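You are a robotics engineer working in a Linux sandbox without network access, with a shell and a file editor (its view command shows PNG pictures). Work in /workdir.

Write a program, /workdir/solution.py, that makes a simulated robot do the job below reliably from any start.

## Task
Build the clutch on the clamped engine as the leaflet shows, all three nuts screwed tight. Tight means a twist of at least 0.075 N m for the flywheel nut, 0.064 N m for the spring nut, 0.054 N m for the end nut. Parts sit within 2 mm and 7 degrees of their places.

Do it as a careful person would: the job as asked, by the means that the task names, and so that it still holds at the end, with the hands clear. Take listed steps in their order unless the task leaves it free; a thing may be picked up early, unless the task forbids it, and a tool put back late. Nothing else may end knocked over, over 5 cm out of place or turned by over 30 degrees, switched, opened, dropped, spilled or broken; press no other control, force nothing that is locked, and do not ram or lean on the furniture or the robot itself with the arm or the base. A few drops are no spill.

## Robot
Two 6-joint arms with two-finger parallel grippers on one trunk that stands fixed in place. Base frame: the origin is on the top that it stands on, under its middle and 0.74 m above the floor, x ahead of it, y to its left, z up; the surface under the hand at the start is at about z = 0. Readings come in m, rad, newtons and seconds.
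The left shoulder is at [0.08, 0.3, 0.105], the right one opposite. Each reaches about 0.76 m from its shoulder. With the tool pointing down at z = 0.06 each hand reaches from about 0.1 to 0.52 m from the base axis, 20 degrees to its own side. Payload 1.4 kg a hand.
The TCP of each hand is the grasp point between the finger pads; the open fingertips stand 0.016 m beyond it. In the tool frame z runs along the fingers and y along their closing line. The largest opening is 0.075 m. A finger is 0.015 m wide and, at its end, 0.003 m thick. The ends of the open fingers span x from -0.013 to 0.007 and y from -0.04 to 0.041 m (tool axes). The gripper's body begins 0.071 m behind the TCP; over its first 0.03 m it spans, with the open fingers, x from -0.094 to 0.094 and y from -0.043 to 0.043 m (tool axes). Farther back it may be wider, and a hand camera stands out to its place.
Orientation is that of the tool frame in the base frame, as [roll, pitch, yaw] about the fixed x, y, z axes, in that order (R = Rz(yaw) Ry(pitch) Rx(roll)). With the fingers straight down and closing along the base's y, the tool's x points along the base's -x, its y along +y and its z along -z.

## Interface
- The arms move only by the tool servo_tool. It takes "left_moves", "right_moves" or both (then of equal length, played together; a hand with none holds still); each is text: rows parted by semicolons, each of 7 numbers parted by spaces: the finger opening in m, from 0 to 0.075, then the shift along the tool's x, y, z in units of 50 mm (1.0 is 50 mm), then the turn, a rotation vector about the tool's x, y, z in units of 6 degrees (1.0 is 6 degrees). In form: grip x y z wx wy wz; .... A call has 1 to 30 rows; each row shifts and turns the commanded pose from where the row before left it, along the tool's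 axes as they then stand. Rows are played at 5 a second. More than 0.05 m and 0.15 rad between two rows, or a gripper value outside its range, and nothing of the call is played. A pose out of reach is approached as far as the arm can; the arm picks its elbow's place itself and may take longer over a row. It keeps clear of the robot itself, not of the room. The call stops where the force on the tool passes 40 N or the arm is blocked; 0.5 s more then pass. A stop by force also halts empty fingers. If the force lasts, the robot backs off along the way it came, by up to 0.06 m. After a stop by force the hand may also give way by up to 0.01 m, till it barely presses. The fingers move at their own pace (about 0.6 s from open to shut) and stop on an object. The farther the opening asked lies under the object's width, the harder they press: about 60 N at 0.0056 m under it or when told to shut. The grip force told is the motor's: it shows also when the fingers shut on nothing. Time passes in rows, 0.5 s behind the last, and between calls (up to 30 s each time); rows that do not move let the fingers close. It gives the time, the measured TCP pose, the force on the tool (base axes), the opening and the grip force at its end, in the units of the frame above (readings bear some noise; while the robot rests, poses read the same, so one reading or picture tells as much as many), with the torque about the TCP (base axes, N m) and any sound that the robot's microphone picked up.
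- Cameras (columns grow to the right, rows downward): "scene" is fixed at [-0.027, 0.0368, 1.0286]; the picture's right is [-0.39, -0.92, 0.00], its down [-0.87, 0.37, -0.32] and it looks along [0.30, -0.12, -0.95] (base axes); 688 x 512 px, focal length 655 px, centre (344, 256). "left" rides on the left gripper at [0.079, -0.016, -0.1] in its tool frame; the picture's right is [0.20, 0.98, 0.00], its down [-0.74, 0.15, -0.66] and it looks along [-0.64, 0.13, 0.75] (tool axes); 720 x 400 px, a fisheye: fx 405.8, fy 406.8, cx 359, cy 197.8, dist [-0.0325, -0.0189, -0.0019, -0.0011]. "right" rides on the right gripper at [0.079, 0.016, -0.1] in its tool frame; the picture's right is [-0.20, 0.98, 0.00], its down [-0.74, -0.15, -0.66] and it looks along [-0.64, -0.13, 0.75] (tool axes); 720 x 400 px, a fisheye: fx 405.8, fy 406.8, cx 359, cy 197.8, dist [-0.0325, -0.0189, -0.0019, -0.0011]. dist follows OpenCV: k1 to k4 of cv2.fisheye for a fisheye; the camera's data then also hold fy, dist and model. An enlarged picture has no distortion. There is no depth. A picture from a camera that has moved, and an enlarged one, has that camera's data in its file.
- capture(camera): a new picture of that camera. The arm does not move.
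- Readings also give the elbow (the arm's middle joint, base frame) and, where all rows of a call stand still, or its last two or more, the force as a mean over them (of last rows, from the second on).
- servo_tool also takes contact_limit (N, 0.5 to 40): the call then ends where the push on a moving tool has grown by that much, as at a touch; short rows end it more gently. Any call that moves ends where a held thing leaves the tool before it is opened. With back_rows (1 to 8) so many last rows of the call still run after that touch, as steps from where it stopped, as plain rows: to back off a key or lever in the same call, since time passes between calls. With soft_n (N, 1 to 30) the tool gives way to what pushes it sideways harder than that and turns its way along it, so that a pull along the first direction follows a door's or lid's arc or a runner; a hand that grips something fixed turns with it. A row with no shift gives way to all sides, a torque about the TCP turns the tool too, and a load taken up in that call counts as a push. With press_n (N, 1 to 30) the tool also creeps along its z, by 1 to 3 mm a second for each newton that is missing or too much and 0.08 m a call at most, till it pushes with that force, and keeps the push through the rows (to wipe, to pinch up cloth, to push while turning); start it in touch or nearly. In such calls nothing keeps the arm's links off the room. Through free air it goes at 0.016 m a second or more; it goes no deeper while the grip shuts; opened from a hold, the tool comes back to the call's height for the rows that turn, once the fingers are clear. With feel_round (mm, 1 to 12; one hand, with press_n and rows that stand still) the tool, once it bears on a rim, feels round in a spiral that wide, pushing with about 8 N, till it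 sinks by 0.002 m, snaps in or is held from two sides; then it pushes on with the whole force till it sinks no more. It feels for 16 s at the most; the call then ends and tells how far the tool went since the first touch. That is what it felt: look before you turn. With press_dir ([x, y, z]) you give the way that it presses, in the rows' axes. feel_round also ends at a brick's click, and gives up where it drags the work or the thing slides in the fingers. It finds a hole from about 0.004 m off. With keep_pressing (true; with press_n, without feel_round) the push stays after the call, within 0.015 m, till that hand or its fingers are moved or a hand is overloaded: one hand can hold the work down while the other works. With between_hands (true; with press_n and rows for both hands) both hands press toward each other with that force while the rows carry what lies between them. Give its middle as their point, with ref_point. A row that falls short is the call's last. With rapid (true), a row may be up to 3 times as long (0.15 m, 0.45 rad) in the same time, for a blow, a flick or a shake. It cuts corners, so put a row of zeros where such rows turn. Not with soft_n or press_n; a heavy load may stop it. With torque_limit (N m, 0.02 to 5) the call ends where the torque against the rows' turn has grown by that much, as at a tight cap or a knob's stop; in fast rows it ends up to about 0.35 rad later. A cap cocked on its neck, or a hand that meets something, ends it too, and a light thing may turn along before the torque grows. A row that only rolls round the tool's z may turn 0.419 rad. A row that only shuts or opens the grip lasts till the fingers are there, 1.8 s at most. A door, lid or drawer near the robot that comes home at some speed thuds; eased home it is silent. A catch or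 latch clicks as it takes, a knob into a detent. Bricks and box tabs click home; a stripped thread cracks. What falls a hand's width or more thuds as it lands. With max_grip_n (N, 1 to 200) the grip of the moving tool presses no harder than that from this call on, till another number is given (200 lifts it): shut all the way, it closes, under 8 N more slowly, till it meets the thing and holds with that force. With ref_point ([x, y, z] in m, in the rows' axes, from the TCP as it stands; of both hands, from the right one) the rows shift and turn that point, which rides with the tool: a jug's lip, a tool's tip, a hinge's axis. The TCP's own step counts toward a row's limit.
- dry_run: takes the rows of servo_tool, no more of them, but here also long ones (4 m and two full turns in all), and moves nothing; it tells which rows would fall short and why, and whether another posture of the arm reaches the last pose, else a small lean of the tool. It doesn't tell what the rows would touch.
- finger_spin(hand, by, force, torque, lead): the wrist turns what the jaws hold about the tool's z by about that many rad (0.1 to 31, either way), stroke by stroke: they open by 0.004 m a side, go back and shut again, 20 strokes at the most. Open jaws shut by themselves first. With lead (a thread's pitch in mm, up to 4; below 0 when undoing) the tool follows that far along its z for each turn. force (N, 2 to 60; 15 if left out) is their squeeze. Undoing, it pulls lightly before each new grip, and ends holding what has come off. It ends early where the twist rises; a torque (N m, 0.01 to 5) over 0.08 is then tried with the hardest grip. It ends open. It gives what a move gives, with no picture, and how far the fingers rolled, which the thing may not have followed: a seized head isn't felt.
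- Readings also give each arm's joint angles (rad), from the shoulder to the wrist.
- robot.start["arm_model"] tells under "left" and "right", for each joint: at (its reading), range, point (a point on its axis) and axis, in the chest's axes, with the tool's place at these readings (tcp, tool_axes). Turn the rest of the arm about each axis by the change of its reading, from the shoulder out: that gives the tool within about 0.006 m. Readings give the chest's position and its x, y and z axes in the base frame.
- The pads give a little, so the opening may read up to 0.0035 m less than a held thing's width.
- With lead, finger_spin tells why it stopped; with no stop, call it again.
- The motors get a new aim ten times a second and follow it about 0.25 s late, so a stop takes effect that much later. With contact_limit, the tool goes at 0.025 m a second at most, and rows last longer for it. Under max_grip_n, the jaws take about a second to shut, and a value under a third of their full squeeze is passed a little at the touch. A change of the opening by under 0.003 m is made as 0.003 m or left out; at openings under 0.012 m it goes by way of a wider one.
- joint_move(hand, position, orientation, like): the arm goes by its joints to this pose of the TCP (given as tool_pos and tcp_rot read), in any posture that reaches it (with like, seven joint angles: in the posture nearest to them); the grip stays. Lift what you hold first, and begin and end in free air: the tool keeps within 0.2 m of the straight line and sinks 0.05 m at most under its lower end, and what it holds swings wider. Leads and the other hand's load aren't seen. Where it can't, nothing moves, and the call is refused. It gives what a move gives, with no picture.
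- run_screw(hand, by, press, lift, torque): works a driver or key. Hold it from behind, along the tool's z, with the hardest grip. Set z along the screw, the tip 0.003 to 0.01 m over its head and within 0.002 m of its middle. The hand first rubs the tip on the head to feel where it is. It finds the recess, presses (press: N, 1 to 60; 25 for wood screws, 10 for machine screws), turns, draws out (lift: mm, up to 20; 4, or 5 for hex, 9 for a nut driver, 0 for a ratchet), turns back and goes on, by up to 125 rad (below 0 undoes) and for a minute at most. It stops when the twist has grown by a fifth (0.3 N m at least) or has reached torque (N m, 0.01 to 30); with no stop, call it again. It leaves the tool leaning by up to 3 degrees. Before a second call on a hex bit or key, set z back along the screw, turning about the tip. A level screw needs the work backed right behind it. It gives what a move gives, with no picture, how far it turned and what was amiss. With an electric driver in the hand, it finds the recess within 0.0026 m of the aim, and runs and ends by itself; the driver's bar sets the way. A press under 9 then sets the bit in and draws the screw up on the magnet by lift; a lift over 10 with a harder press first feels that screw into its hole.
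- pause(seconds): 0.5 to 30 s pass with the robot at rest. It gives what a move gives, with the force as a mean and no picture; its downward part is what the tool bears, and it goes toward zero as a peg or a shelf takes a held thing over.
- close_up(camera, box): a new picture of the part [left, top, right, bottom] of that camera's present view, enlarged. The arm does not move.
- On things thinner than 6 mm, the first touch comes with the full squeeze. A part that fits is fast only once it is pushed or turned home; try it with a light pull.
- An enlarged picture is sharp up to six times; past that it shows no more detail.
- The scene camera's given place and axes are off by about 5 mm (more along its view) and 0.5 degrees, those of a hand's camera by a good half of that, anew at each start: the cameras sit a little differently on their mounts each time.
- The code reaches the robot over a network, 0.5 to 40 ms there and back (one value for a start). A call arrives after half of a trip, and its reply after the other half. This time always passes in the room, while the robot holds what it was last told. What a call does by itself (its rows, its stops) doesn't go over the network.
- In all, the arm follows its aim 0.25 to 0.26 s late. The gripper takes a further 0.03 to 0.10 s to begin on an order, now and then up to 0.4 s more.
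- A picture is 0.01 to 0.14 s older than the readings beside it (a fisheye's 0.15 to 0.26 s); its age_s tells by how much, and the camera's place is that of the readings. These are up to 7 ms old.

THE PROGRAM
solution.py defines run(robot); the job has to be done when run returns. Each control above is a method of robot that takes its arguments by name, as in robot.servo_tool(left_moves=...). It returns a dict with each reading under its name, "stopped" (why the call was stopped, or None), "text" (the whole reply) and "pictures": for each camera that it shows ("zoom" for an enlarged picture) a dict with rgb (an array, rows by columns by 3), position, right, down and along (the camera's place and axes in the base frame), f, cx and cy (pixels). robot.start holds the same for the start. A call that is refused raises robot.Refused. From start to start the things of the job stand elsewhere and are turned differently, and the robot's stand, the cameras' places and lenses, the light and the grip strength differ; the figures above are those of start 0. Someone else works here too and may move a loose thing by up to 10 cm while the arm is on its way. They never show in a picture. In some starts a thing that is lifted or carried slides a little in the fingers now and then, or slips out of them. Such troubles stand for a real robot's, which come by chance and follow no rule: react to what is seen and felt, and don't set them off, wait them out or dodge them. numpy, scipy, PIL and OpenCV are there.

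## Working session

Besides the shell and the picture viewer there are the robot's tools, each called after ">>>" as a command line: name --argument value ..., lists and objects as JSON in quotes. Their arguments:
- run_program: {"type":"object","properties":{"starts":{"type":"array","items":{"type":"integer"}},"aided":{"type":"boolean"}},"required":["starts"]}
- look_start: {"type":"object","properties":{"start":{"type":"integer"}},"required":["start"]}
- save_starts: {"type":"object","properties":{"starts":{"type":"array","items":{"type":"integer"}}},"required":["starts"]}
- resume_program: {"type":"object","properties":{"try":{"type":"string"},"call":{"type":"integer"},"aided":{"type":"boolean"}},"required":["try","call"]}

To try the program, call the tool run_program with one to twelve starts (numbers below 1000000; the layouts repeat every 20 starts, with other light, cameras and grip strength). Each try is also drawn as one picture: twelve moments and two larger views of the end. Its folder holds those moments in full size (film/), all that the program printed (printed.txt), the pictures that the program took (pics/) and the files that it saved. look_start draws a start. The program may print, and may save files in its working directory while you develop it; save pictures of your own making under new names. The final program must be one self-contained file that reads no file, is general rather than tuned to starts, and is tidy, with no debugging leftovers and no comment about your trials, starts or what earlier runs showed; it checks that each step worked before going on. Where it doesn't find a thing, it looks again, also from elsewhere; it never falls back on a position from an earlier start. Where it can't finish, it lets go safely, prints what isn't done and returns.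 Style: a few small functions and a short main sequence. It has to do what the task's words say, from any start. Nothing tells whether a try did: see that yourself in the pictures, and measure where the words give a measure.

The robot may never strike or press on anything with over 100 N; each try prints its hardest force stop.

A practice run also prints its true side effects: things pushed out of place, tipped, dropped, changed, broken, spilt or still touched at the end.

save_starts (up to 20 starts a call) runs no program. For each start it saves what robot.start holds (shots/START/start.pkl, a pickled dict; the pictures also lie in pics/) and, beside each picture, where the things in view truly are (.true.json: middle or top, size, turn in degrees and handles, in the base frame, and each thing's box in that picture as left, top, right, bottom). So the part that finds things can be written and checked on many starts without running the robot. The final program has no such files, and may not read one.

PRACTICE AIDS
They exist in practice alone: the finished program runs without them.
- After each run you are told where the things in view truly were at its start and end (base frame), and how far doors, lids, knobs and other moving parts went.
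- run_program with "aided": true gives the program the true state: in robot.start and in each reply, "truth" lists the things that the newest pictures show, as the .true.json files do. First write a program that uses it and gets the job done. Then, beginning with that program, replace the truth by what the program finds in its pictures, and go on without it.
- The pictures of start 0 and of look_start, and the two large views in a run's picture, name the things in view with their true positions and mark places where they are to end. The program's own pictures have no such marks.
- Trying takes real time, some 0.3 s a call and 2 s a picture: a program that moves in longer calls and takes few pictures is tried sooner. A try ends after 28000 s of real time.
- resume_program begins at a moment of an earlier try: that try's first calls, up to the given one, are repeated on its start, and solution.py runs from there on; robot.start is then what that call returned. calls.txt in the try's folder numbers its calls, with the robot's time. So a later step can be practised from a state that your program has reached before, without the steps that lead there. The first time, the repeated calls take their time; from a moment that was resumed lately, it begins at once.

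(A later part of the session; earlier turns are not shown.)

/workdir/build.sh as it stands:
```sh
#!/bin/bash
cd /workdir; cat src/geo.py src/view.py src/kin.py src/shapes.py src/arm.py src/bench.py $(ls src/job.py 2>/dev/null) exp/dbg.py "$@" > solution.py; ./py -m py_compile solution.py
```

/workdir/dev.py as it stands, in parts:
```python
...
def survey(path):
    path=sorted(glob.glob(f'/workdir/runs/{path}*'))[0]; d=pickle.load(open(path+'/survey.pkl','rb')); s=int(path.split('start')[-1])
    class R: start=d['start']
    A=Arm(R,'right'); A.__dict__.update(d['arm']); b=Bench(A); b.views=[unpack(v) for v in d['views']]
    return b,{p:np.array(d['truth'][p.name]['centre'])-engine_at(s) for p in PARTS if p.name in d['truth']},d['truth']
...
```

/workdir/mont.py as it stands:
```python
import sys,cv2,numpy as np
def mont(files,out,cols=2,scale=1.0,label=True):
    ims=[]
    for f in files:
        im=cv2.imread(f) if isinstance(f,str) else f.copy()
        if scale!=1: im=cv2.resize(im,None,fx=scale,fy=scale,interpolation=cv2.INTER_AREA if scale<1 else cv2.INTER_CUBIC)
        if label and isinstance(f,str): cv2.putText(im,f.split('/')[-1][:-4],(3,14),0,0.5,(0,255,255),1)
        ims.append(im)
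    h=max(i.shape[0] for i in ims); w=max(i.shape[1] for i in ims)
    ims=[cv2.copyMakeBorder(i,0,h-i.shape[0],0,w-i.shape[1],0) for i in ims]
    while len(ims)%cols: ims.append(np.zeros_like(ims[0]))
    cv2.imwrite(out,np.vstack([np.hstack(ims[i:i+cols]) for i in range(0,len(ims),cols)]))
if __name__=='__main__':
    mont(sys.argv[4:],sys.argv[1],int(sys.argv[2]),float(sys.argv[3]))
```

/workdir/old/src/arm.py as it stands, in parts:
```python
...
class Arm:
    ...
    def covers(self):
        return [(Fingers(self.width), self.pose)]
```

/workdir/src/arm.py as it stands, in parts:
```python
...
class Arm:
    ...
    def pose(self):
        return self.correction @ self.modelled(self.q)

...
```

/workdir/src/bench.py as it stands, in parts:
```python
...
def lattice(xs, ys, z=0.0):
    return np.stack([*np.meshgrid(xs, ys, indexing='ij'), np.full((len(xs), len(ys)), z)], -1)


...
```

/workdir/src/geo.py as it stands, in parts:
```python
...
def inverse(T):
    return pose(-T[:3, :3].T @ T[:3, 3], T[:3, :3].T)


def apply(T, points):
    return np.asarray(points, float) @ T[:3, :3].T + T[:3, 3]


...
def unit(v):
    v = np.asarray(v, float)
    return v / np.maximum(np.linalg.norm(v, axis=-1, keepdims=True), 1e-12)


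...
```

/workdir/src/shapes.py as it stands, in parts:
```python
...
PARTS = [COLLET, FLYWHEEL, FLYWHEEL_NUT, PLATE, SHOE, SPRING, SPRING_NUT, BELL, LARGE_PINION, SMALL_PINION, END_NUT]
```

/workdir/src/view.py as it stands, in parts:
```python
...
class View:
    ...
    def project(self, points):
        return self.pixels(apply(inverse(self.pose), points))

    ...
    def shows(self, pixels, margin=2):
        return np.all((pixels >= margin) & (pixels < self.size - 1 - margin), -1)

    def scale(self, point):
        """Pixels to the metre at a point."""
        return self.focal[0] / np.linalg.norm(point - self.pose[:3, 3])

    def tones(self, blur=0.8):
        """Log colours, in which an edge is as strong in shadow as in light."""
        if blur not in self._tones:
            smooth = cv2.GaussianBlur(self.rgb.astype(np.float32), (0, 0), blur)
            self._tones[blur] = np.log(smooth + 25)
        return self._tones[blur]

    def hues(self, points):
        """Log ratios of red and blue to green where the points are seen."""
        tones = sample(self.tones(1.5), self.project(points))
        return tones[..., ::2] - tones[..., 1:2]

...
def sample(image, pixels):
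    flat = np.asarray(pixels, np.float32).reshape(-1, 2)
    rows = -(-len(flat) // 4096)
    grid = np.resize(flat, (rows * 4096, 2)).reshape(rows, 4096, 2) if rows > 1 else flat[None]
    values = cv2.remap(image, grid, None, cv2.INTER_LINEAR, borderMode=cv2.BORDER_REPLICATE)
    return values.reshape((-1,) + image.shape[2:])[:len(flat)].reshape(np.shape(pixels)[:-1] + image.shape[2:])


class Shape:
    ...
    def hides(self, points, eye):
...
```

```bash
cd /workdir && cat src/bench.py exp/dbg.py exp/s1.py dev.py
```

```text
# ---------------------------------------------------------------- the bench: its frame has the engine's shaft for z axis

ROOM = np.eye(4)
ENGINE_BODY = [column(ROOM, 15, 0, 56), column(ROOM, 12, 0, 84), block(ROOM, [-16, -30, 0], [-2, 30, 58]),
               block(ROOM, [0, -17, 0], [41, 17, 55]), block(ROOM, [40, -24, 0], [72, 24, 62]),
               block(ROOM, [8, -17, 0], [28, 17, 78])]
ENGINE = ENGINE_BODY + [column(ROOM, 3, 0, TIP), block(ROOM, [-40, -58, 0], [62, 58, 8])]
ENGINE_EXTENT = np.array([[0, 0, TIP], [62, 60, 0], [-40, -60, 0], [62, -60, 0], [-40, 60, 0]]) * MM
TILES = [(x, 0, x + 250, 250) for x in (0, 235, 470)]


def slab(height):
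    return block(ROOM, [-2000, -2000, -500], [2000, 2000, height])


def lattice(xs, ys, z=0.0):
    return np.stack([*np.meshgrid(xs, ys, indexing='ij'), np.full((len(xs), len(ys)), z)], -1)


class Bench:
    """What is known of the bench: its bounds, the trays, and where the parts lie or sit."""

    def __init__(self, arm):
        self.arm = arm
        self.leaflet, self.wall = 0.13, None
        self.trays, self.loose, self.built = [], {}, {}
        self.views, self.lookouts = [], []

    def fixtures(self):
        """The engine, the leaflet, the wall, the robot's trunk and its other arm."""
        base = self.arm.base
        wall = apply(base, [0.3, -0.41, 0])[1] if self.wall is None else self.wall
        return ENGINE + [block(pose(EX * self.leaflet, turn(EY * 0.45)), [0, -900, -100], [500, 900, 500]),
                         block(pose(EY * wall), [-900, -500, -100], [900, 0, 900]), column(base, 46, 0, 90),
                         column(base, 26, 0, 900), block(base, [-50, 245, 0], [500, 400, 450])]

    def see_hand(self, covers=(), slack=1.0):
        """The hand's pose as a picture of the engine tells it (None if it doesn't), and that picture."""
        arm, covers = self.arm, [*covers, *((part.shape, T) for part, T in self.built.items())]
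        shape = engine_shape(max([NOSE] + [(T[2, 3] + part.height) / MM for part, T in self.built.items()]))
        view, doubt = arm.look(ENGINE_EXTENT, 0.01), arm.doubt() * slack
        reach = 2 * np.linalg.norm(doubt[:3]) + 0.2 * np.linalg.norm(doubt[3:])
        U, quality = fit_pose(view, shape, ROOM, doubt, reach, covers, arm.pose)
        U, quality = fit_pose(view, shape, U, doubt, 0, covers, arm.pose)
        note('  engine', round(quality, 2), untwist(inverse(arm.pose) @ inverse(U) @ arm.pose) / U6)  #dbg
        view.pose, view.covers = inverse(U) @ view.pose, [(view.covers[0][0], inverse(U) @ arm.pose)]
        return (inverse(U) @ arm.pose if quality > 0.65 else None), view

    def spot_engine(self):
        """Look for the engine's magenta cylinder; if it is there, put the bench's frame on its shaft."""
        arm, view = self.arm, self.arm.picture()
        red, green, blue = np.moveaxis(view.tones(1.5), -1, 0)
        magenta = cv2.morphologyEx(np.uint8(np.minimum(red, blue) > green + 0.25), cv2.MORPH_OPEN, np.ones((5, 5)))
        _, _, boxes, middles = cv2.connectedComponentsWithStats(magenta)
        for blob in np.argsort(-boxes[1:, 4])[:2] + 1:
            cylinder = view.at_height(middles[blob], 0.045) * [1, 1, 0]
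            close = arm.look(cylinder + 0.05 * EZ, 0.13)
            guesses = [upright(cylinder, yaw) @ pose(-56 * MM * EX) for yaw in np.arange(0, 360, 10) * DEG]
            guesses.sort(key=lambda T: -best_shift(close, engine_shape(), T, 0.03)[1])
            doubt = np.r_[[0.01] * 3, [0.05] * 3]
            fits = [fit_pose(close, engine_shape(), T, doubt, 0.03, pivot=pose(0.04 * EZ)) for T in guesses[:4]]
            U, quality = max((fit_pose(close, engine_shape(), U, doubt, pivot=pose(0.04 * EZ)) for U, _ in fits), key=lambda f: f[1])
            note('spot engine', cylinder, [round(f[1], 2) for f in fits], quality, untwist(U) / U6); keep(close, 'engine')  #dbg
            if quality > 0.65:
                seen, read = inverse(U) @ arm.pose, arm.pose
                arm.stand = turn_level(seen @ inverse(read), read[:3, 3]) @ arm.stand
                arm.learn(seen)
                return True
        return False

    def find_engine(self):
        arm = self.arm
        known = arm.find_mount()
        arm.glide(leaning_hand([arm.pose[0, 3] - 0.01, arm.pose[1, 3], 0.195], 0, 22 * DEG))
        for x, y, yaw in ((0.23, -0.27, 35), (0.3, -0.15, 30), (0.25, -0.3, 0), (0.27, -0.05, 60)):
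            arm.travel(leaning_hand([x, y, 0.195], yaw * DEG, 15 * DEG), [slab(160)], 10 * MM)
            known = known or arm.find_mount()
            if known and self.spot_engine():
                return
        raise Trouble('the engine was not found')

    def outward(self, point):
        """The heading from the shoulder to a point."""
        out = point - apply(self.arm.base, self.arm.chain.points[0])
        return np.arctan2(out[1], out[0])

    def circle_engine(self):
        """Learn the arm's errors from views of the engine from three sides."""
        arm, out, learnt = self.arm, self.outward(np.zeros(3)), 0
        for yaw, lean, z in ((0, 0.25, 0.175), (1.2, 0.05, 0.15), (0, 0.45, 0.14), (-1.2, 0.05, 0.15)):
            H = leaning_hand(turn(EZ * (out + yaw)) @ [-0.075, 0, z], out + yaw, lean)
            try:
                arm.travel(H, self.fixtures() + [slab(65)], 25 * MM)
            except Trouble:
                continue
            seen, view = self.see_hand()
            if seen is not None:
                arm.learn(seen)
                self.views.append(view)
                learnt += 1
        if learnt < 2:
            raise Trouble('the engine could not be measured')

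    def list_lookouts(self):
        """Hand poses over the bench, each with how well it shows every patch of the work area."""
        arm, obstacles = self.arm, self.fixtures() + [slab(65)]
        patches = apply(arm.base, lattice(np.arange(0.07, 0.53, 0.025), np.arange(-0.5, 0.22, 0.025), 0.008)).reshape(-1, 3)
        patches = patches[clearance(self.fixtures(), patches[:, None] + 0.005 * EZ, 0) > 0]
        for place in apply(arm.base, lattice(np.arange(0.17, 0.47, 0.07), np.arange(-0.36, 0.15, 0.08))).reshape(-1, 3):
            for yaw in self.outward(place) + np.arange(-120, 121, 30) * DEG:
                for z, lean in ((0.195, 15), (0.165, 6), (0.135, 0), (0.165, 15)):
                    H = leaning_hand([*place[:2], z], yaw, lean * DEG)
                    q = arm.posture(H)
                    if arm.chain.slack(q) < 0.06 or arm.gaps(q, obstacles, 0.013)[0] < 0.025:
                        continue
                    arm.lens.pose = H @ arm.mount
                    sight, pixels = arm.lens.pose[:3, 3] - patches, arm.lens.project(patches)
                    shown = arm.lens.shows(pixels, 25) & (pixels[:, 1] < np.where(abs(pixels[:, 0] - 360) > 100, 225, 140))
                    rays = patches[shown, None] + sight[shown, None] / sight[shown, None, 2:] * np.linspace(0.005, 0.08, 8)[:, None]
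                    shown[shown] = clearance(ENGINE_BODY, rays, 0) > 5 * MM
                    self.lookouts.append((H, shown * np.clip(4 * unit(sight)[:, 2] - 2, 0, 1)))
                    break
        self.unseen = np.ones(len(patches))

    def look_round(self):
        """Take pictures from the lookout that shows most of what has been seen least."""
        arm = self.arm
        arm.grip(0.013)
        while self.lookouts:
            H, shown = self.lookouts.pop(int(np.argmax([shown @ self.unseen for _, shown in self.lookouts])))
            try:
                arm.travel(H, self.fixtures() + [slab(65)], 20 * MM)
            except Trouble:
                continue
            self.unseen *= 1 - 0.9 * shown
            note('lookout', H[:3, 3], round(heading(H) / DEG), 'unseen', self.unseen.mean().round(3), (self.unseen > 0.5).sum())  #dbg
            views = [arm.picture(box) for box in TILES]
            self.views += views
            return views
        raise Trouble('there is nowhere left to look from')


import pickle, time
np.set_printoptions(precision=2,suppress=True,linewidth=200)
LOG=[None]; NP=[0]; U6=np.r_[[MM]*3,[DEG]*3]; ROBOT=[None]; T0=time.time()
def note(*a):
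    if LOG[0] is None: LOG[0]=open('log.txt','w')
    r=ROBOT[0]; print(f'[{r.n} {r.t:.0f}]' if r else '',*[round(float(x),3) if isinstance(x,float) else x for x in a],file=LOG[0],flush=True)
def pack(v):
    d=dict(jpg=cv2.imencode('.jpg',v.rgb[:,:,::-1],[1,97,cv2.IMWRITE_JPEG_SAMPLING_FACTOR,cv2.IMWRITE_JPEG_SAMPLING_FACTOR_444])[1],position=v.pose[:3,3],right=v.pose[:3,0],down=v.pose[:3,1],along=v.pose[:3,2],f=v.focal[0],fy=v.focal[1],cx=v.centre[0],cy=v.centre[1],covers=[((c.half-0.4)*2*MM,T) for c,T in v.covers])
    if v.dist is not None: d.update(dist=v.dist,model='fisheye')
    return d
def unpack(d):
    v=View(dict(d,rgb=cv2.imdecode(d['jpg'],1)[:,:,::-1].copy())); v.covers=[(Fingers(w),T) for w,T in d['covers']]; v.meta=d; return v
def keep(v,what,**meta):
    NP[0]+=1; pickle.dump(dict(pack(v),what=what,**meta),open(f'pic{NP[0]:03d}.pkl','wb')); return v
class Count:
    def __init__(s,r,n=0): s._r=r; s.n=n; s.t=0; s.start=r.start; s.Refused=r.Refused; s.truth={}; s.see(r.start); ROBOT[0]=s
    def see(s,rep):
        s.t=rep.get('t',s.t)
        for x in rep.get('truth',[]) or []: s.truth[x['name']]=x
    def __getattr__(s,k):
        f=getattr(s._r,k)
        def g(**kw):
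            s.n+=1; rep=f(**kw); s.see(rep); return rep
        return g
def run(robot):
    robot=Count(robot); arm=Arm(robot,'right'); arm.take(robot.pause(seconds=0.5)); arm.command=arm.reading
    b=Bench(arm); b.find_engine(); b.circle_engine(); note('base',untwist(inverse(arm.base))/U6,arm.errors[:6]/DEG)
    t=time.time(); b.list_lookouts(); note(len(b.lookouts),time.time()-t)
    for k in range(7): b.look_round()
    pickle.dump(dict(views=[pack(v) for v in b.views],truth=robot.truth,base=arm.base,start=robot.start,arm={k:v for k,v in arm.__dict__.items() if k not in('robot','chain','lens')}),open('survey.pkl','wb'))
import pickle,glob,json,sys,time,os
for _f in ['src/geo','src/view','src/kin','src/shapes','src/arm','src/bench','src/job','exp/dbg']:
    if os.path.exists(f'/workdir/{_f}.py'): exec(compile(open(f'/workdir/{_f}.py').read(),f'/workdir/{_f}.py','exec'))
from mont import mont
def note(*a): 
    if VERB[0]: print(*[round(float(x),3) if isinstance(x,float) else x for x in a])
VERB=[True]
def keep(v,*a,**k): return v
def loadpic(path): return unpack(pickle.load(open(path,'rb')))
def overlay(view,items,scale=1,covers=(),im=None):
    if im is None:
        im=(255*(view.rgb[:,:,::-1]/255.)**0.75).astype(np.uint8)
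        if scale!=1: im=cv2.resize(im,None,fx=scale,fy=scale,interpolation=cv2.INTER_CUBIC)
    for k,(shape,T) in enumerate(items):
        P,t=visible_edges(view,shape,T,covers)
        for u in view.project(apply(T,P)):
            u=(u+0.5)*scale-0.5
            cv2.circle(im,tuple(int(round(x*16)) for x in u),14,[(0,255,255),(0,0,255),(255,0,255),(0,255,0)][k%4],-1,cv2.LINE_AA,4)
    return im
def start(s): return pickle.load(open(f'/workdir/shots/{s}/start.pkl','rb'))
def truth(s):
    d={}
    for c in ['scene','right','left']:
        for t in json.load(open(f'/workdir/shots/{s%20}/pics/000_{c}.true.json'))['things']: d[t['name']]=t
    return d
_EX={0:.3355,1:.3355,2:.3355,3:.2855,4:.3355,5:.2855,6:.2855,7:.2855,8:.3355,9:.3355,10:.2855,11:.3355,12:.2855,13:.3355,14:.3355,15:.3355,16:.3355,17:.2855,18:.2855,19:.2855}
_EY={0:-.131,1:-.131,2:-.131,3:-.181,4:-.131,5:-.081,6:-.181,7:-.081,8:-.081,9:-.231,10:-.081,11:-.131,12:-.181,13:-.131,14:-.131,15:-.131,16:-.181,17:-.131,18:-.081,19:-.081}
def engine_at(s): return np.array([_EX[s%20],_EY[s%20],0])
NAMED={p.name:p for p in PARTS}
def survey(path):
    path=sorted(glob.glob(f'/workdir/runs/{path}*'))[0]; d=pickle.load(open(path+'/survey.pkl','rb')); s=int(path.split('start')[-1])
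    class R: start=d['start']
    A=Arm(R,'right'); A.__dict__.update(d['arm']); b=Bench(A); b.views=[unpack(v) for v in d['views']]
    return b,{p:np.array(d['truth'][p.name]['centre'])-engine_at(s) for p in PARTS if p.name in d['truth']},d['truth']
def pics(run):
    d=sorted(glob.glob(f'/workdir/runs/{run}*'))[0]; return {int(f[-7:-4]):f for f in sorted(glob.glob(d+'/pic[0-9]*.pkl'))}
def show(run,ids,out='v/a.png',size=360,cols=4,fit=True):
    F=pics(run); ims=[]
    for i in ids:
        v=loadpic(F[i]); m=v.meta; items=[]
        if fit and m.get('fit') is not None: items=[(NAMED[m['name']].shape,m['fit'])]
        im=overlay(v,items); im=cv2.resize(im,(size,size*im.shape[0]//im.shape[1]),interpolation=cv2.INTER_AREA)
        cv2.putText(im,f"{i} {m.get('name','')[-12:]} {m.get('what','')} {m.get('quality',0):.2f}",(3,14),0,0.5,(0,255,255),1); ims.append(im)
    mont(ims,out,cols)
```

```bash
cd /workdir && cat old/base3.py && cat exp/e14.py && ls exp runs | head -100
```

```text
import os
class Count:
    def __init__(s,r,n=0): s._r=r; s.n=n; s.start=s.first=r.start; s.Refused=r.Refused; s.truth={}; s.note(r.start)
    def note(s,rep):
        for x in rep.get('truth',[]) or []: s.truth[x['name']]=x
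    def __getattr__(s,k):
        f=getattr(s._r,k)
        def g(**kw):
            s.n+=1; rep=f(**kw); s.note(rep); return rep
        return g
def save_state(A,W,tag):
    r=A.robot; pickle.dump(({k:v for k,v in A.__dict__.items() if k not in('robot','chain','lens')},W,r.n,r.truth,NP[0],r.first),open(f'state_{tag}.pkl','wb')); log('STATE',tag,'call',r.n)
def load_state(robot,path):
    d,W,n,tr,NP[0],first=pickle.load(open(path,'rb')); r=Count(robot,n); r.start=r.first=first; A=Arm(r,'right'); A.__dict__.update(d); r.truth={**tr,**r.truth}; return A,W
def fixed_room(E):
    T=upright([*E,0]); I=np.eye(4)
    return [block(I,[-500,-900,-500],[900,900,0]),block(T,[-900,-900,-100],[900,-360,900]),column(T,15,0,56),column(T,12,0,84),column(T,3,0,145),block(T,[-17,-30,0],[-2,30,58]),
            block(T,[0,-24,0],[72,24,62]),block(T,[8,-17,0],[28,17,78]),block(T,[-40,-58,0],[62,58,8]),
            block(pose([E[0]+0.14,0,0],turn(EY*0.55)),[0,-900,-100],[500,900,500]),column(I,46,0,90),column(I,26,0,900)]
def obstacles(W,but=None,high=False):
    o=fixed_room(W['E'][:2,3])
    for p in PARTS:
        if p is not but and p.name in W['at']: T=W['at'][p.name]; o.append(column(T,p.radius/MM,-8 if 0.015<T[2,3]<0.03 else 0,p.height/MM))
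    if high: o.append(block(np.eye(4),[-500,-900,-500],[900,900,22]))
    return o
def grasp(part,yaw,lean,tips=None):
    return leaning_hand(EZ*(part.tips if tips is None else tips),yaw,lean)@pose([-2*MM*min(1,lean/0.3),0,-FINGERTIP])
def fit_part(A,part,guess,doubt,search,covers=(),turns=(0,),pic=None,save=None):
    v=pic or A.look(apply(guess,[[0,0,0],[0,0,part.height]]),part.radius+search+2*MM)
    px=search*v.focal[0]/np.linalg.norm(guess[:3,3]-v.pose[:3,3]); cov=A.covers()+list(covers); piv=pose(EZ*part.height/2)
    U,q=max((fit_pose(v,part.shape,guess@upright([0,0,0],a),doubt,px,cov,12,piv) for a in turns),key=lambda f:f[1])
    U,q=fit_pose(v,part.shape,U,doubt,0,cov,6,piv)
    if save: keep(A,v,name=part.name,what=save,fit=U,quality=q)
    return U,q
def place_options(A,W,part,G,seat_yaw=0):
    obs=obstacles(W,part); out=[]
    for a in (np.arange(0,2*np.pi-1e-6,part.period)+seat_yaw if part.period and part not in(FLYWHEEL,FLYWHEEL_NUT,BELL) else np.arange(0,2*np.pi,15*DEG)):
        qs=[A.posture(W['E']@upright(EZ*z,a)@G) for z in (TIP*MM+7*MM,part.seat+3*MM)]
        sl=min(A.chain.slack(q) for q in qs)
        if sl>0.06 and A.gaps(qs,[o for o in obs],opening=part.girth+0.012,load=np.zeros((0,4))).min()>-0.5*MM:
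            out.append((0.3*abs(qs[0][5])+max(0,0.25-sl)*4,a))
    return sorted(out)
def choose_grasp(A,W,part,P,seat_yaw=0,leans=(0,10,20,30,40)):
    obs=obstacles(W,part); best=None
    for lean in np.array(leans)*DEG:
        if best and best[0]<2*lean: break
        for yaw in np.arange(0,2*np.pi,15*DEG):
            G=grasp(part,yaw,lean); qs=[A.posture(pose(EZ*z)@P@G) for z in (0,0.03)]; sl=min(A.chain.slack(q) for q in qs)
            if sl<0.06: continue
            gap=A.gaps(qs,obs[1:],opening=part.girth+0.014).min()
            if gap<2*MM: continue
            cost=2*lean+0.2*abs(qs[0][5])+max(0,0.2-sl)*4+max(0,0.01-gap)*50
            if best and cost>best[0]: continue
            pl=place_options(A,W,part,G,seat_yaw)
            if pl and(best is None or cost+pl[0][0]<best[0]): best=(cost+pl[0][0],G,yaw,lean)
    if best is None: raise Trouble('no grasp')
    log(part.name,'grasp yaw/lean',best[2]/DEG,best[3]/DEG); return best[1]
def servo(A,T,tol=0.6*MM,n=4):
    A.glide(T)
    for _ in range(n):
        A.nudge(T)
        if np.linalg.norm(A.pose[:3,3]-T[:3,3])<tol: break
LOOSE=np.r_[[3*MM]*2,1.5*MM,0.01,0.01,0.1]
def pick(A,W,part,G,force=25):
    P=W['at'][part.name]; A.opening=min(0.075,part.girth+0.016); LOOSE=np.r_[[3*MM]*2,1.5*MM,0.01,0.01,0.1] if P[2,2]>0.9 else np.r_[[2*MM]*3,0.06,0.06,0.02]
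    A.travel(pose(EZ*0.03)@P@G,obstacles(W)); A.grip(A.opening)
    U,q=fit_part(A,part,P,LOOSE,6*MM,save='above'); log('  above',round(q,2),untwist(inverse(P)@U)/U6)
    P=U; A.glide(pose(EZ*0.008)@P@G); A.nudge(pose(EZ*0.008)@P@G)
    U,q=fit_part(A,part,P,LOOSE,2*MM,save='near'); log('  near',round(q,2),untwist(inverse(P)@U)/U6); P=U
    servo(A,P@G); log('  at',untwist(inverse(P@G)@A.pose)/U6)
    A.grip(0,max_grip_n=force); A.grip(0); log('  width',A.width,A.reply['right_finger_force'],A.force)
    held=inverse(A.pose)@P; A.glide(pose(EZ*0.03)@A.pose,step=6*MM)
    del W['at'][part.name]; A.load=load_balls(part,held)
    return in_hand(A,part,held)
def in_hand(A,part,held):
    U,q=fit_part(A,part,A.pose@held,np.r_[[1.5*MM]*3,0.04,0.04,0.05],3*MM,save='held'); new=inverse(A.pose)@U
    log('  held',round(q,2),'moved',untwist(inverse(held)@new)/U6,'y',round(apply(new,[0,0,part.height/2])[1]/MM,2),'axis y',round(new[1,2]/DEG,2)); return new
def on_engine(W): return [(p.shape,W['at'][p.name]) for p in PARTS if p.name in W['at'] and W['at'][p.name][2,3]>0.07]
def fix_on_engine(A,W,covers=()):
    top=max([NOSE]+[(W['at'][p.name][2,3]+p.height)/MM for p in PARTS if p.name in W['at'] and W['at'][p.name][2,3]>0.07])
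    seen,q,v=see_engine(A,W['E'],list(covers)+on_engine(W),top)
    log('  engine',round(q,2),untwist(inverse(A.pose)@seen)/U6)
    if q>0.7: A.correction=seen@inverse(A.pose)@A.correction
    return v
def over_shaft(A,W,part,held,seat_yaw=0,gap=4*MM):
    a=place_options(A,W,part,inverse(held),seat_yaw)[0][1]; S=W['E']@upright(EZ*(TIP*MM+gap),a)
    A.travel(pose(EZ*3*MM)@S@inverse(held),obstacles(W,high=True),10*MM); A.nudge(S@inverse(held))
    held=in_hand(A,part,held)
    for k in range(5):
        v=fix_on_engine(A,W,[(part.shape,A.pose@held)]); e=untwist(inverse(S)@A.pose@held); log('  off',e/U6)
        if np.hypot(*e[:2])<0.4*MM: break
        A.nudge(S@inverse(held))
    keep(A,v,name=part.name,what='over')
    return S,held
def lower(A,W,part,held,S,zs,limit=10):
    for z in zs:
        T=S.copy(); T[2,3]=z; why=A.glide(T@inverse(held),step=3*MM,contact_limit=limit)
        e=untwist(inverse(T)@A.pose@held); log('  lower to',round(z/MM,1),why,e/U6,'F',A.force,A.reply['text'].split('\n')[0][:100] if why else '')
        if why: return why
def release(A,W,part,S,rise=0.065):
    A.grip(part.girth+0.010); A.load=np.zeros((0,4)); T=S.copy(); T[2,3]=part.seat
    U,q=fit_part(A,part,T,np.r_[[1*MM]*2,3*MM,0.03,0.03,0.1],4*MM,on_engine(W),save='placed'); log('  placed',round(q,2),untwist(inverse(W['E'])@U)/U6,A.robot.truth.get(part.name))
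    W['at'][part.name]=T; return U
def leave(A,W):
    H=A.pose; back=unit(H[:3,0]*[1,1,0]); A.glide(pose(EZ*0.004)@H); A.grip(0.05)
    A.glide(pose(EZ*0.02+back*0.0)@H); A.correction=np.eye(4)
def begin(robot):
    A=Arm(Count(robot),'right'); A.take(A.robot.pause(seconds=0.5)); A.command=A.reading
    t=A.robot.truth; E=true_engine(t); W=dict(E=upright([*E,0]),at={})
    for p in PARTS:
        if p.name in t and p is not FLYWHEEL_NUT: x=t[p.name]; W['at'][p.name]=upright([*x['centre'][:2],x['foot_top_z'][0]],x['yaw']*DEG)
    calibrate_mount(A); calibrate_on_engine(A,E,room(E)); return A,W
def load_balls(part,held):
    a=np.arange(8)*np.pi/4; r=min(3*MM,part.height/2)
    P=np.array([[(part.radius-r)*np.cos(x)*k,(part.radius-r)*np.sin(x)*k,z] for x in a for k,z in((1,r),(0.6,part.height-r))]+[[0,0,r]])
    return np.c_[apply(held,P),np.full(len(P),r)]
def brief(t): return ' | '.join(l for l in t.split('\n') if not l.startswith(('left_','chest','right_elbow')))
def learn_engine(A,W,covers=()):
    A.correction=np.eye(4); top=max([NOSE]+[(W['at'][p.name][2,3]+p.height)/MM for p in PARTS if p.name in W['at'] and W['at'][p.name][2,3]>0.07])
    seen,q,v=see_engine(A,W['E'],list(covers)+on_engine(W),top,2.0)
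    log('  learn',round(q,2),untwist(inverse(A.pose)@seen)/U6)
    if q>0.7: A.learn(seen)
def sweep(A,W,part,z,a0,a1,lean,dz=0,**opt):
    n=int(abs(a1-a0)/0.125)+1; q=A.q; path=[]
    for k in range(1,n+1):
        q=A.posture(W['E']@upright(EZ*(z+dz*k/n))@grasp(part,a0+(a1-a0)*k/n,lean),q); path.append(A.chain.forward(q))
    return A.play(path,**opt)
def add_trays(W):
    W['trays']=[]
    for a,b in ((COLLET,END_NUT),(SHOE,SPRING_NUT)):
        d=W['at'][b.name][:3,3]-W['at'][a.name][:3,3] if W['at'][a.name][2,3]<0.05 else EX
        W['trays'].append(upright([*W['at'][b.name][:2,3],0],np.arctan2(d[1],d[0]))@pose([0,-0.026,0]))
_obst=obstacles
def obstacles(W,but=None,high=False):
    o=_obst(W,but,high)
    for T in W.get('trays',[]):
        o.append(block(T,[-78,-55,0],[78,55,9]))
        for x in(-50,0,50):
            for y in(-26,26):
                P=T@pose([x*MM,y*MM,0])
                if but is None or but.name not in W['at'] or np.linalg.norm((P-W['at'][but.name])[:2,3])>0.008: o.append(column(P,6,0,24))
    return o
def side_grasp(P,lean):
    u=P[2,:3]; yaw=np.arctan2(u[1],u[0])+(np.pi if lean>0 else 0); room=lean-np.sign(lean)*94*DEG
    return leaning_hand(EZ*10*MM,yaw,lean)@pose([-2*MM*np.clip(room/0.4,-1,1),0,-FINGERTIP+2*MM])
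def fit_lying(A,c,headings,save='lying'):
    part=FLYWHEEL_NUT; v=A.look(c,0.02)
    best=max((fit_part(A,part,pose(c,turn(EZ*y)@turn(EY*94*DEG)@turn(EZ*r))@pose([0,0,-0.009]),np.r_[[2*MM]*3,0.12,0.12,0.2],5*MM,pic=v) for y in headings for r in (0,30*DEG)),key=lambda f:f[1])
    keep(A,v,name=part.name,what=save,fit=best[0],quality=best[1]); return best
def free_spots(W):
    g=np.array([[x,y,0.02] for x in np.arange(0.15,0.42,0.015) for y in np.arange(-0.45,0.1,0.015)])
    c=clearance(obstacles(W,FLYWHEEL_NUT)[1:],g[:,None]*[1,1,0.2],np.zeros(1)); r=np.hypot(g[:,0]-0.06,g[:,1]+0.3)
    s=np.minimum(c,0.06)-0.1*np.abs(r-0.3); out=[]
    for i in np.argsort(-s):
        if c[i]>0.03 and all(np.linalg.norm(g[i]-o)>0.04 for o in out): out.append(g[i])
    return [o*[1,1,0] for o in out[:8]]
def reachable(A,H,obs,opening,need=3*MM):
    qs=[A.posture(pose(EZ*z)@H) for z in (0,0.03)]; sl=min(A.chain.slack(q) for q in qs)
    if sl<0.08: return False
    none=np.zeros((0,4)); 
    return A.gaps(qs,obs[1:],opening=opening,load=none).min()>2*MM and A.gaps(qs,[block(np.eye(4),[-900,-900,-100],[900,900,0])],opening=opening,load=none).min()>-0.5*MM
def stand_pose(spot,yaw,G):
    lean=np.arctan2(np.hypot(*G[:2,2]),-G[2,2]); side=1 if G[2,0]<0 else -1; most=47*DEG if side>0 else 35*DEG
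    tilt=max(lean-most,0); R=turn(EZ*yaw)@turn(G[:3,1]*tilt*-side*-1)
    if (R@G[:3,2])[2]>(G[:3,2])[2]+1e-6: R=turn(EZ*yaw)@turn(G[:3,1]*tilt*-side)
    return pose(spot+EZ*7*MM*np.sin(tilt),R),tilt
def side_grasps(A,P,obs,rooms):
    for room,side in rooms:
        G=side_grasp(P,(room+side*94)*DEG)
        if reachable(A,P@G,obs,0.028): yield room,G
STEEP=[(-32,1),(44,-1),(-28,1),(40,-1)]
def stand_nut(A,W):
    part=FLYWHEEL_NUT; P=W['at'][part.name]; obs=obstacles(W,part)
    if not list(side_grasps(A,P,obs,STEEP)):
        room,G=next(side_grasps(A,P,obs,[(r,s) for r in (0,10,-10,20,-20,30) for s in(1,-1)])); log('move with',room)
        held=pick(A,W,part,G,15); G=inverse(held); best=None
        for spot in free_spots(W):
            for yaw in np.arange(0,2*np.pi,15*DEG):
                S=upright(spot,yaw)@pose(-apply(P,[0,0,0.009])+EZ*0.0064)@P
                if reachable(A,S@G,obstacles(W),0.028):
                    for r,G2 in side_grasps(A,S,obstacles(W),STEEP[:2]):
                        sl=min(A.chain.slack(A.posture(S@g)) for g in (G,G2))
                        if best is None or sl>best[0]: best=(sl,S)
            if best and best[0]>0.25: break
        S=best[1]; log('lay at',best[0],S[:3,3],S[:3,2]); put(A,W,part,held,S)
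        P,q=fit_lying(A,apply(S,[0,0,0.009]),np.arctan2(S[1,2],S[0,2])+np.array([-0.3,0,0.3])); log('lying',q,P[:3,3]*1000,P[:3,2]); W['at'][part.name]=P
    room,G=next(side_grasps(A,P,obstacles(W,part),STEEP))
    log('stand with',room); held=pick(A,W,part,G,15); G=inverse(held)
    for spot in free_spots(W):
        az=np.arctan2(spot[1]+0.3,spot[0]-0.06); opts=[]
        for yaw in np.arange(0,2*np.pi,15*DEG):
            S,tilt=stand_pose(spot,yaw,G)
            if reachable(A,S@G,obstacles(W),0.028): opts.append((-A.chain.slack(A.posture(S@G)),yaw))
        if opts: break
    S,tilt=stand_pose(spot,min(opts)[1],G); log('spot',spot,'tilt',tilt/DEG)
    put(A,W,part,held,S)
    U,q=fit_part(A,part,upright(spot),LOOSE,8*MM,turns=np.arange(4)*15*DEG,save='stood'); log('stood',q,untwist(U)/U6,A.robot.truth[part.name]); W['at'][part.name]=upright([*U[:2,3],0],heading(U))
def put(A,W,part,held,S):
    G=inverse(held); A.travel(pose(EZ*0.025)@S@G,obstacles(W)); in_hand(A,part,held); A.glide(pose(EZ*0.004)@S@G); A.nudge(pose(EZ*0.003)@S@G); A.glide(pose(-EZ*0.003)@S@G,step=2*MM,rest=2)
    log('down',untwist(inverse(S)@A.pose@held)/U6,A.force); in_hand(A,part,held); A.glide(S@G); A.grip(0.028); A.load=np.zeros((0,4)); A.command=A.reading
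    A.glide(pose(EZ*0.03)@A.pose)
def screw(A,W,part,z,n,force=20,lean=0,span=1.7):
    az=np.arctan2(W['E'][1,3]+0.3,W['E'][0,3]-0.06); a0,a1=az+span,az-span; A.correction=np.eye(4); op=part.girth+0.010
    A.opening=op; A.travel(W['E']@upright(EZ*(z+0.004))@grasp(part,a0,lean),fixed_room(W['E'][:2,3]),2*MM); A.nudge(W['E']@upright(EZ*z)@grasp(part,a0,lean)); learn_engine(A,W)
    U=W['E']@upright(EZ*z); last=None
    for k in range(n):
        A.nudge(W['E']@upright(EZ*z)@grasp(part,a0,lean)); A.grip(0,max_grip_n=force); A.grip(0); w=A.width
        why=sweep(A,W,part,z,a0,a1,lean,-0.0005); e=untwist(inverse(W['E']@upright(EZ*z)@grasp(part,a1,lean))@A.pose)/U6; tq=A.reply['right_torque'][2]; snd=[l for l in A.reply['text'].split('\n') if 'sound' in l or 'heard' in l]
        A.grip(op); sweep(A,W,part,z,a1,a0,lean)
        U,q=fit_part(A,part,U,np.r_[[1*MM]*2,1*MM,0.01,0.01,0.1],3*MM,on_engine(W),save='screw' if k%5==0 else None); t=A.robot.truth[part.name]; l=untwist(inverse(W['E'])@U)/U6
        log(k,why,w,'lag',e[5].round(2),'tz',tq,snd,'| fit',round(q,2),l[:3],t['yaw'],t['foot_top_z'],'fly',A.robot.truth['blue flywheel']['yaw']); z=t['foot_top_z'][0]
        if last is not None and abs(t['yaw']-last)<3: break
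        last=t['yaw']
    W['at'][part.name]=W['E']@upright(EZ*z,t['yaw']*DEG)
def run(robot):
    A,W=load_state(robot,'/workdir/runs/021_start0/state_yellow_clutch_shoe.pkl'); T=A.robot.truth
    for part in PARTS[5:]:
        sy=T[BELL.name]['yaw']*DEG
        G=choose_grasp(A,W,part,W['at'][part.name],sy); held=pick(A,W,part,G,15 if part is SPRING else 25)
        S,held=over_shaft(A,W,part,held,sy)
        if part in(SPRING,LARGE_PINION,SMALL_PINION):
            z=0.115 if part is SPRING else 0.140
            lower(A,W,part,held,S,[z]); S[2,3]=z
            for k in range(4):
                A.nudge(S@inverse(held)); v=fix_on_engine(A,W,[(part.shape,A.pose@held)]); e=untwist(inverse(S)@A.pose@held); log('  off',e/U6)
                if np.hypot(*e[:2])<0.4*MM: break
            in_hand(A,part,held)
            lower(A,W,part,held,S,[part.seat+0.004,part.seat-0.003])
        else: lower(A,W,part,held,S,[0.142,0.135,part.seat+0.004,part.seat-0.003] if part is not END_NUT else [0.142,0.138])
        U=release(A,W,part,S); W['at'][part.name]=W['E']@upright(EZ*T[part.name]['foot_top_z'][0],T[part.name]['yaw']*DEG)
        if part in(SPRING_NUT,END_NUT):
            del W['at'][part.name]; save_state(A,W,'loose_'+part.name.split()[0])
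            screw(A,W,part,T[part.name]['foot_top_z'][0],20,25 if part is SPRING_NUT else 35,0 if part is SPRING_NUT else 0.1)
        leave(A,W); save_state(A,W,part.name.replace(' ','_'))
exp:
base.py
base2.py
base3.py
cal_engine.py
cal_engine2.py
cal_fing.py
cal_parts.py
cal_parts2.py
cal_parts3.py
dbg.py
e1.py
e10.py
e11.py
e12.py
e13.py
e14.py
e2.py
e3.py
e4.py
e5.py
e6.py
e7.py
e8.py
e9.py
eng_T.pkl
eng_T2.pkl
eng_T3.pkl
fit_arm.py
fit_poses.py
grid.py
poses.pkl
s1.py
showparts.py
top.py

runs:
002_start5
003_start5
004_start7
005_start7
006_start5
007_start9
008_start12
008_start5
008_start8
009_start12
009_start7
010_start0
011_start0
012_start0
013_start0
014_start0
015_start0
016_start0
017_start0
018_start0
019_start0
020_start0
021_start0
022_start0
023_start2
023_start9
024_start12
024_start15
024_start16
024_start19
024_start3
024_start8
024_start9
```

View /workdir/start0/pics/000_scene.png

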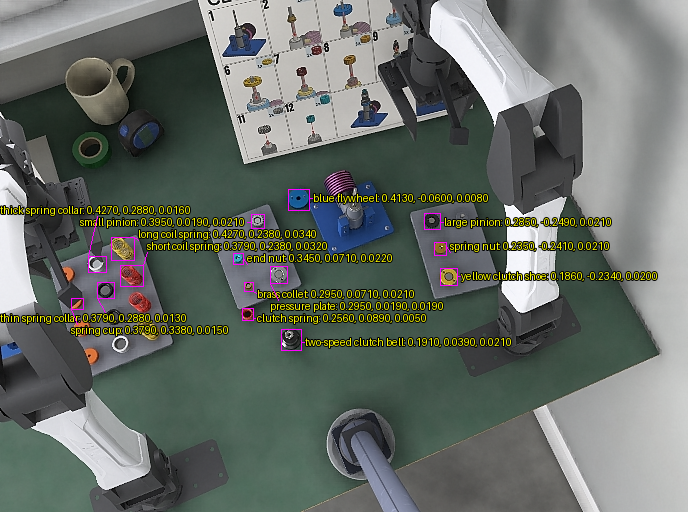

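```bash
cd /workdir && cat mont.py py; cat /tmp/a.py; cat > /tmp/g.py <<'E'
from dev import *
ims=[]
for run in ['024_start15','024_start16','024_start12','024_start8']:
    b,C,T=survey(run)
    xs=np.arange(0.25,-0.3,-0.001); ys=np.arange(0.4,-0.42,-0.001)
    G=lattice(xs,ys,0.005); out=np.zeros(G.shape,np.uint8); best=np.zeros(G.shape[:2])
    for v in b.views[4:]:
        px=v.project(G); ok=v.shows(px,3); d=unit(v.pose[:3,3]-G)[...,2]*ok
        lo=apply(inverse(v.pose),G)[...,2]>0; d*=lo
        s=sample(v.rgb,px); m=d>best; out[m]=s[m]; best[m]=d[m]
    im=(255*(out[:,:,::-1]/255.)**0.75).astype(np.uint8)
    for p,c in C.items(): cv2.circle(im,(int((0.4-c[1])*1000),int((0.25-c[0])*1000)),20,(0,255,255),1)
    ims.append(im)
mont(ims,'v/a.png',2)
E
./py /tmp/g.py
```

```text
import sys,cv2,numpy as np
def mont(files,out,cols=2,scale=1.0,label=True):
    ims=[]
    for f in files:
        im=cv2.imread(f) if isinstance(f,str) else f.copy()
        if scale!=1: im=cv2.resize(im,None,fx=scale,fy=scale,interpolation=cv2.INTER_AREA if scale<1 else cv2.INTER_CUBIC)
        if label and isinstance(f,str): cv2.putText(im,f.split('/')[-1][:-4],(3,14),0,0.5,(0,255,255),1)
        ims.append(im)
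    h=max(i.shape[0] for i in ims); w=max(i.shape[1] for i in ims)
    ims=[cv2.copyMakeBorder(i,0,h-i.shape[0],0,w-i.shape[1],0) for i in ims]
    while len(ims)%cols: ims.append(np.zeros_like(ims[0]))
    cv2.imwrite(out,np.vstack([np.hstack(ims[i:i+cols]) for i in range(0,len(ims),cols)]))
if __name__=='__main__':
    mont(sys.argv[4:],sys.argv[1],int(sys.argv[2]),float(sys.argv[3]))
#!/bin/bash
cd /workdir; PYTHONPATH=$PYTHONPATH:/workdir:/workdir/exp exec python3 "$@"
from dev import *
H={p:[] for p in PARTS}
for run in sorted(glob.glob('runs/024_start*'))+['runs/023_start2']:
    b,T,tr=survey(run[5:]+'' if False else run[5:]) if not run.endswith('start1') else None
    g=lattice(np.arange(-0.2,0.1,0.01),np.arange(-0.3,0.25,0.01)).reshape(-1,3)
    hs=np.concatenate([v.hues(g[v.shows(v.project(g))]) for v in b.views]); m=np.median(hs,0); gr=-hs.mean(1)
    print(run,m,np.percentile(gr[gr>0.08],[5,25,50,95]),np.median(hs[(gr<0.06)&(gr>-0.15)],0))
    for p,c in T.items():
        a=np.arange(16)*np.pi/8; P=c+np.c_[np.cos(a),np.sin(a),0*a]*p.radius*0.65+[0,0,min(p.height*0.3,0.003)]
        for v in b.views:
            if v.shows(v.project(P),10).all() and not v.covers[0][0].hides(apply(inverse(v.covers[0][1]),P),apply(inverse(v.covers[0][1]),v.pose[:3,3])).any():
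                H[p].append(np.r_[np.median(v.hues(P),0),np.median(sample(v.tones(),v.project(P)).mean(1))-np.median(v.tones().mean(2))])
for p in PARTS: h=np.array(H[p]); print(p.name,len(h),np.percentile(h,[15,50,85],axis=0).T.tolist().__repr__()[:0],*np.percentile(h,[15,50,85],axis=0).T)
```

View /workdir/v/a.png

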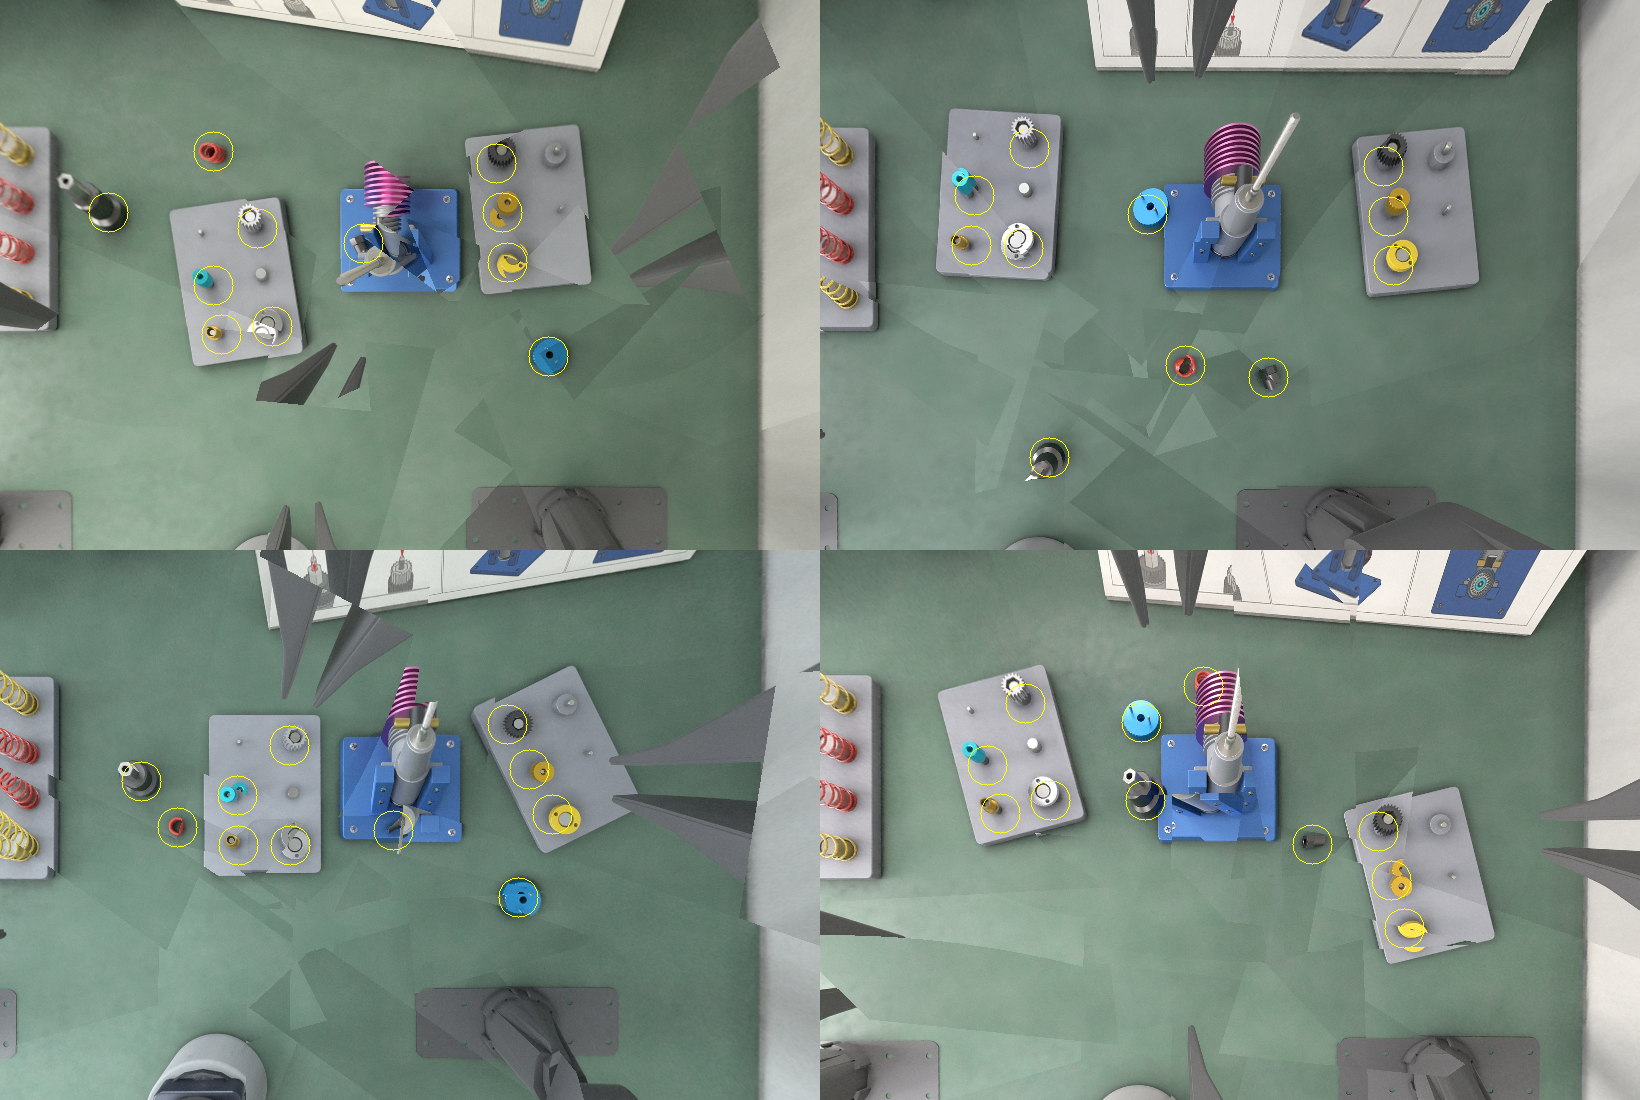

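```bash
cd /workdir && ./py - <<'E'
import re
s=open('src/view.py').read()
s=s.replace("""    flat = np.asarray(pixels, np.float32).reshape(-1, 2)
    rows = -(-len(flat) // 4096)
    grid = np.resize(flat, (rows * 4096, 2)).reshape(rows, 4096, 2) if rows > 1 else flat[None]
""","""    flat = np.asarray(pixels, np.float32).reshape(-1, 2)
    grid = np.resize(flat, (len(flat) // 256 + 1, 256, 2))
""")
open('src/view.py','w').write(s)
E
cat > /tmp/a.py <<'E'
from dev import *
H={p:[] for p in PARTS}
for run in sorted(glob.glob('runs/024_start*')):
    b,T,tr=survey(run[5:]+'/../'+run[5:]) if 0 else survey(run[5:])
    g=lattice(np.arange(-0.2,0.1,0.01),np.arange(-0.3,0.25,0.01)).reshape(-1,3)
    hs=np.concatenate([v.hues(g[v.shows(v.project(g))]) for v in b.views]); m=np.median(hs,0); gr=-hs.mean(1)
    print(run,m,np.percentile(gr[gr>0.08],[5,25,50,95]),np.median(hs[(gr<0.06)&(gr>-0.15)],0))
    for p,c in T.items():
        a=np.arange(16)*np.pi/8; P=c+np.c_[np.cos(a),np.sin(a),0*a]*p.radius*0.65+[0,0,min(p.height*0.3,0.003)]
        for v in b.views[4:]:
            if v.shows(v.project(P),10).all() and not v.covers[0][0].hides(apply(inverse(v.covers[0][1]),P),apply(inverse(v.covers[0][1]),v.pose[:3,3])).any():
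                H[p].append(np.r_[np.median(v.hues(P),0),np.median(sample(v.tones(),v.project(P)).mean(1))-np.median(v.tones().mean(2))])
for p in PARTS: h=np.array(H[p]); print(p.name,len(h),*np.percentile(h,[15,50,85],axis=0).T)
print(b.views[5].size, b.views[5].focal, b.views[5].scale(np.zeros(3)))
E
./py /tmp/a.py
```

```text
runs/024_start12 [-0.22 -0.1 ] [0.13 0.16 0.17 0.19] [-0.06  0.05]
runs/024_start15 [-0.17 -0.14] [0.13 0.16 0.17 0.2 ] [-0.02  0.  ]
runs/024_start16 [-0.18 -0.1 ] [0.12 0.14 0.15 0.17] [-0.02  0.05]
runs/024_start19 [-0.2  -0.11] [0.13 0.16 0.17 0.2 ] [-0.05  0.04]
runs/024_start3 [-0.18 -0.11] [0.12 0.15 0.16 0.19] [-0.02  0.03]
runs/024_start8 [-0.16 -0.11] [0.1  0.14 0.15 0.17] [-0.    0.03]
runs/024_start9 [-0.16 -0.14] [0.13 0.16 0.16 0.19] [-0.    0.01]
brass collet 27 [0.05 0.1  0.14] [-0.55 -0.39 -0.22] [-0.29  0.    0.28]
blue flywheel 23 [-0.94 -0.85 -0.65] [0.25 0.34 0.37] [-0.14 -0.    0.44]
flywheel nut 20 [-0.05  0.    0.02] [-0.04 -0.03  0.01] [-0.45 -0.26 -0.08]
pressure plate 18 [-0.03 -0.    0.01] [-0.02 -0.    0.  ] [-0.06  0.38  0.79]
yellow clutch shoe 29 [0.11 0.14 0.16] [-1.16 -1.08 -0.92] [0.22 0.3  0.34]
clutch spring 27 [0.58 0.71 0.82] [-0.1  -0.08 -0.06] [-0.39 -0.19 -0.05]
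spring nut 26 [0.19 0.23 0.24] [-1.   -0.94 -0.82] [-0.07  0.04  0.12]
two-speed clutch bell 20 [-0.12 -0.05 -0.01] [-0.08 -0.05 -0.03] [-0.53 -0.38 -0.07]
large pinion 24 [-0.04 -0.01  0.  ] [-0.03 -0.01  0.01] [-0.61 -0.42 -0.36]
small pinion 24 [-0.03 -0.    0.01] [-0.02 -0.    0.  ] [0.22 0.41 0.59]
end nut 27 [-1.18 -0.98 -0.85] [0.02 0.07 0.08] [-0.14  0.16  0.22]
[720 720] [1019.3 1019.3] 2499.289221256667
```

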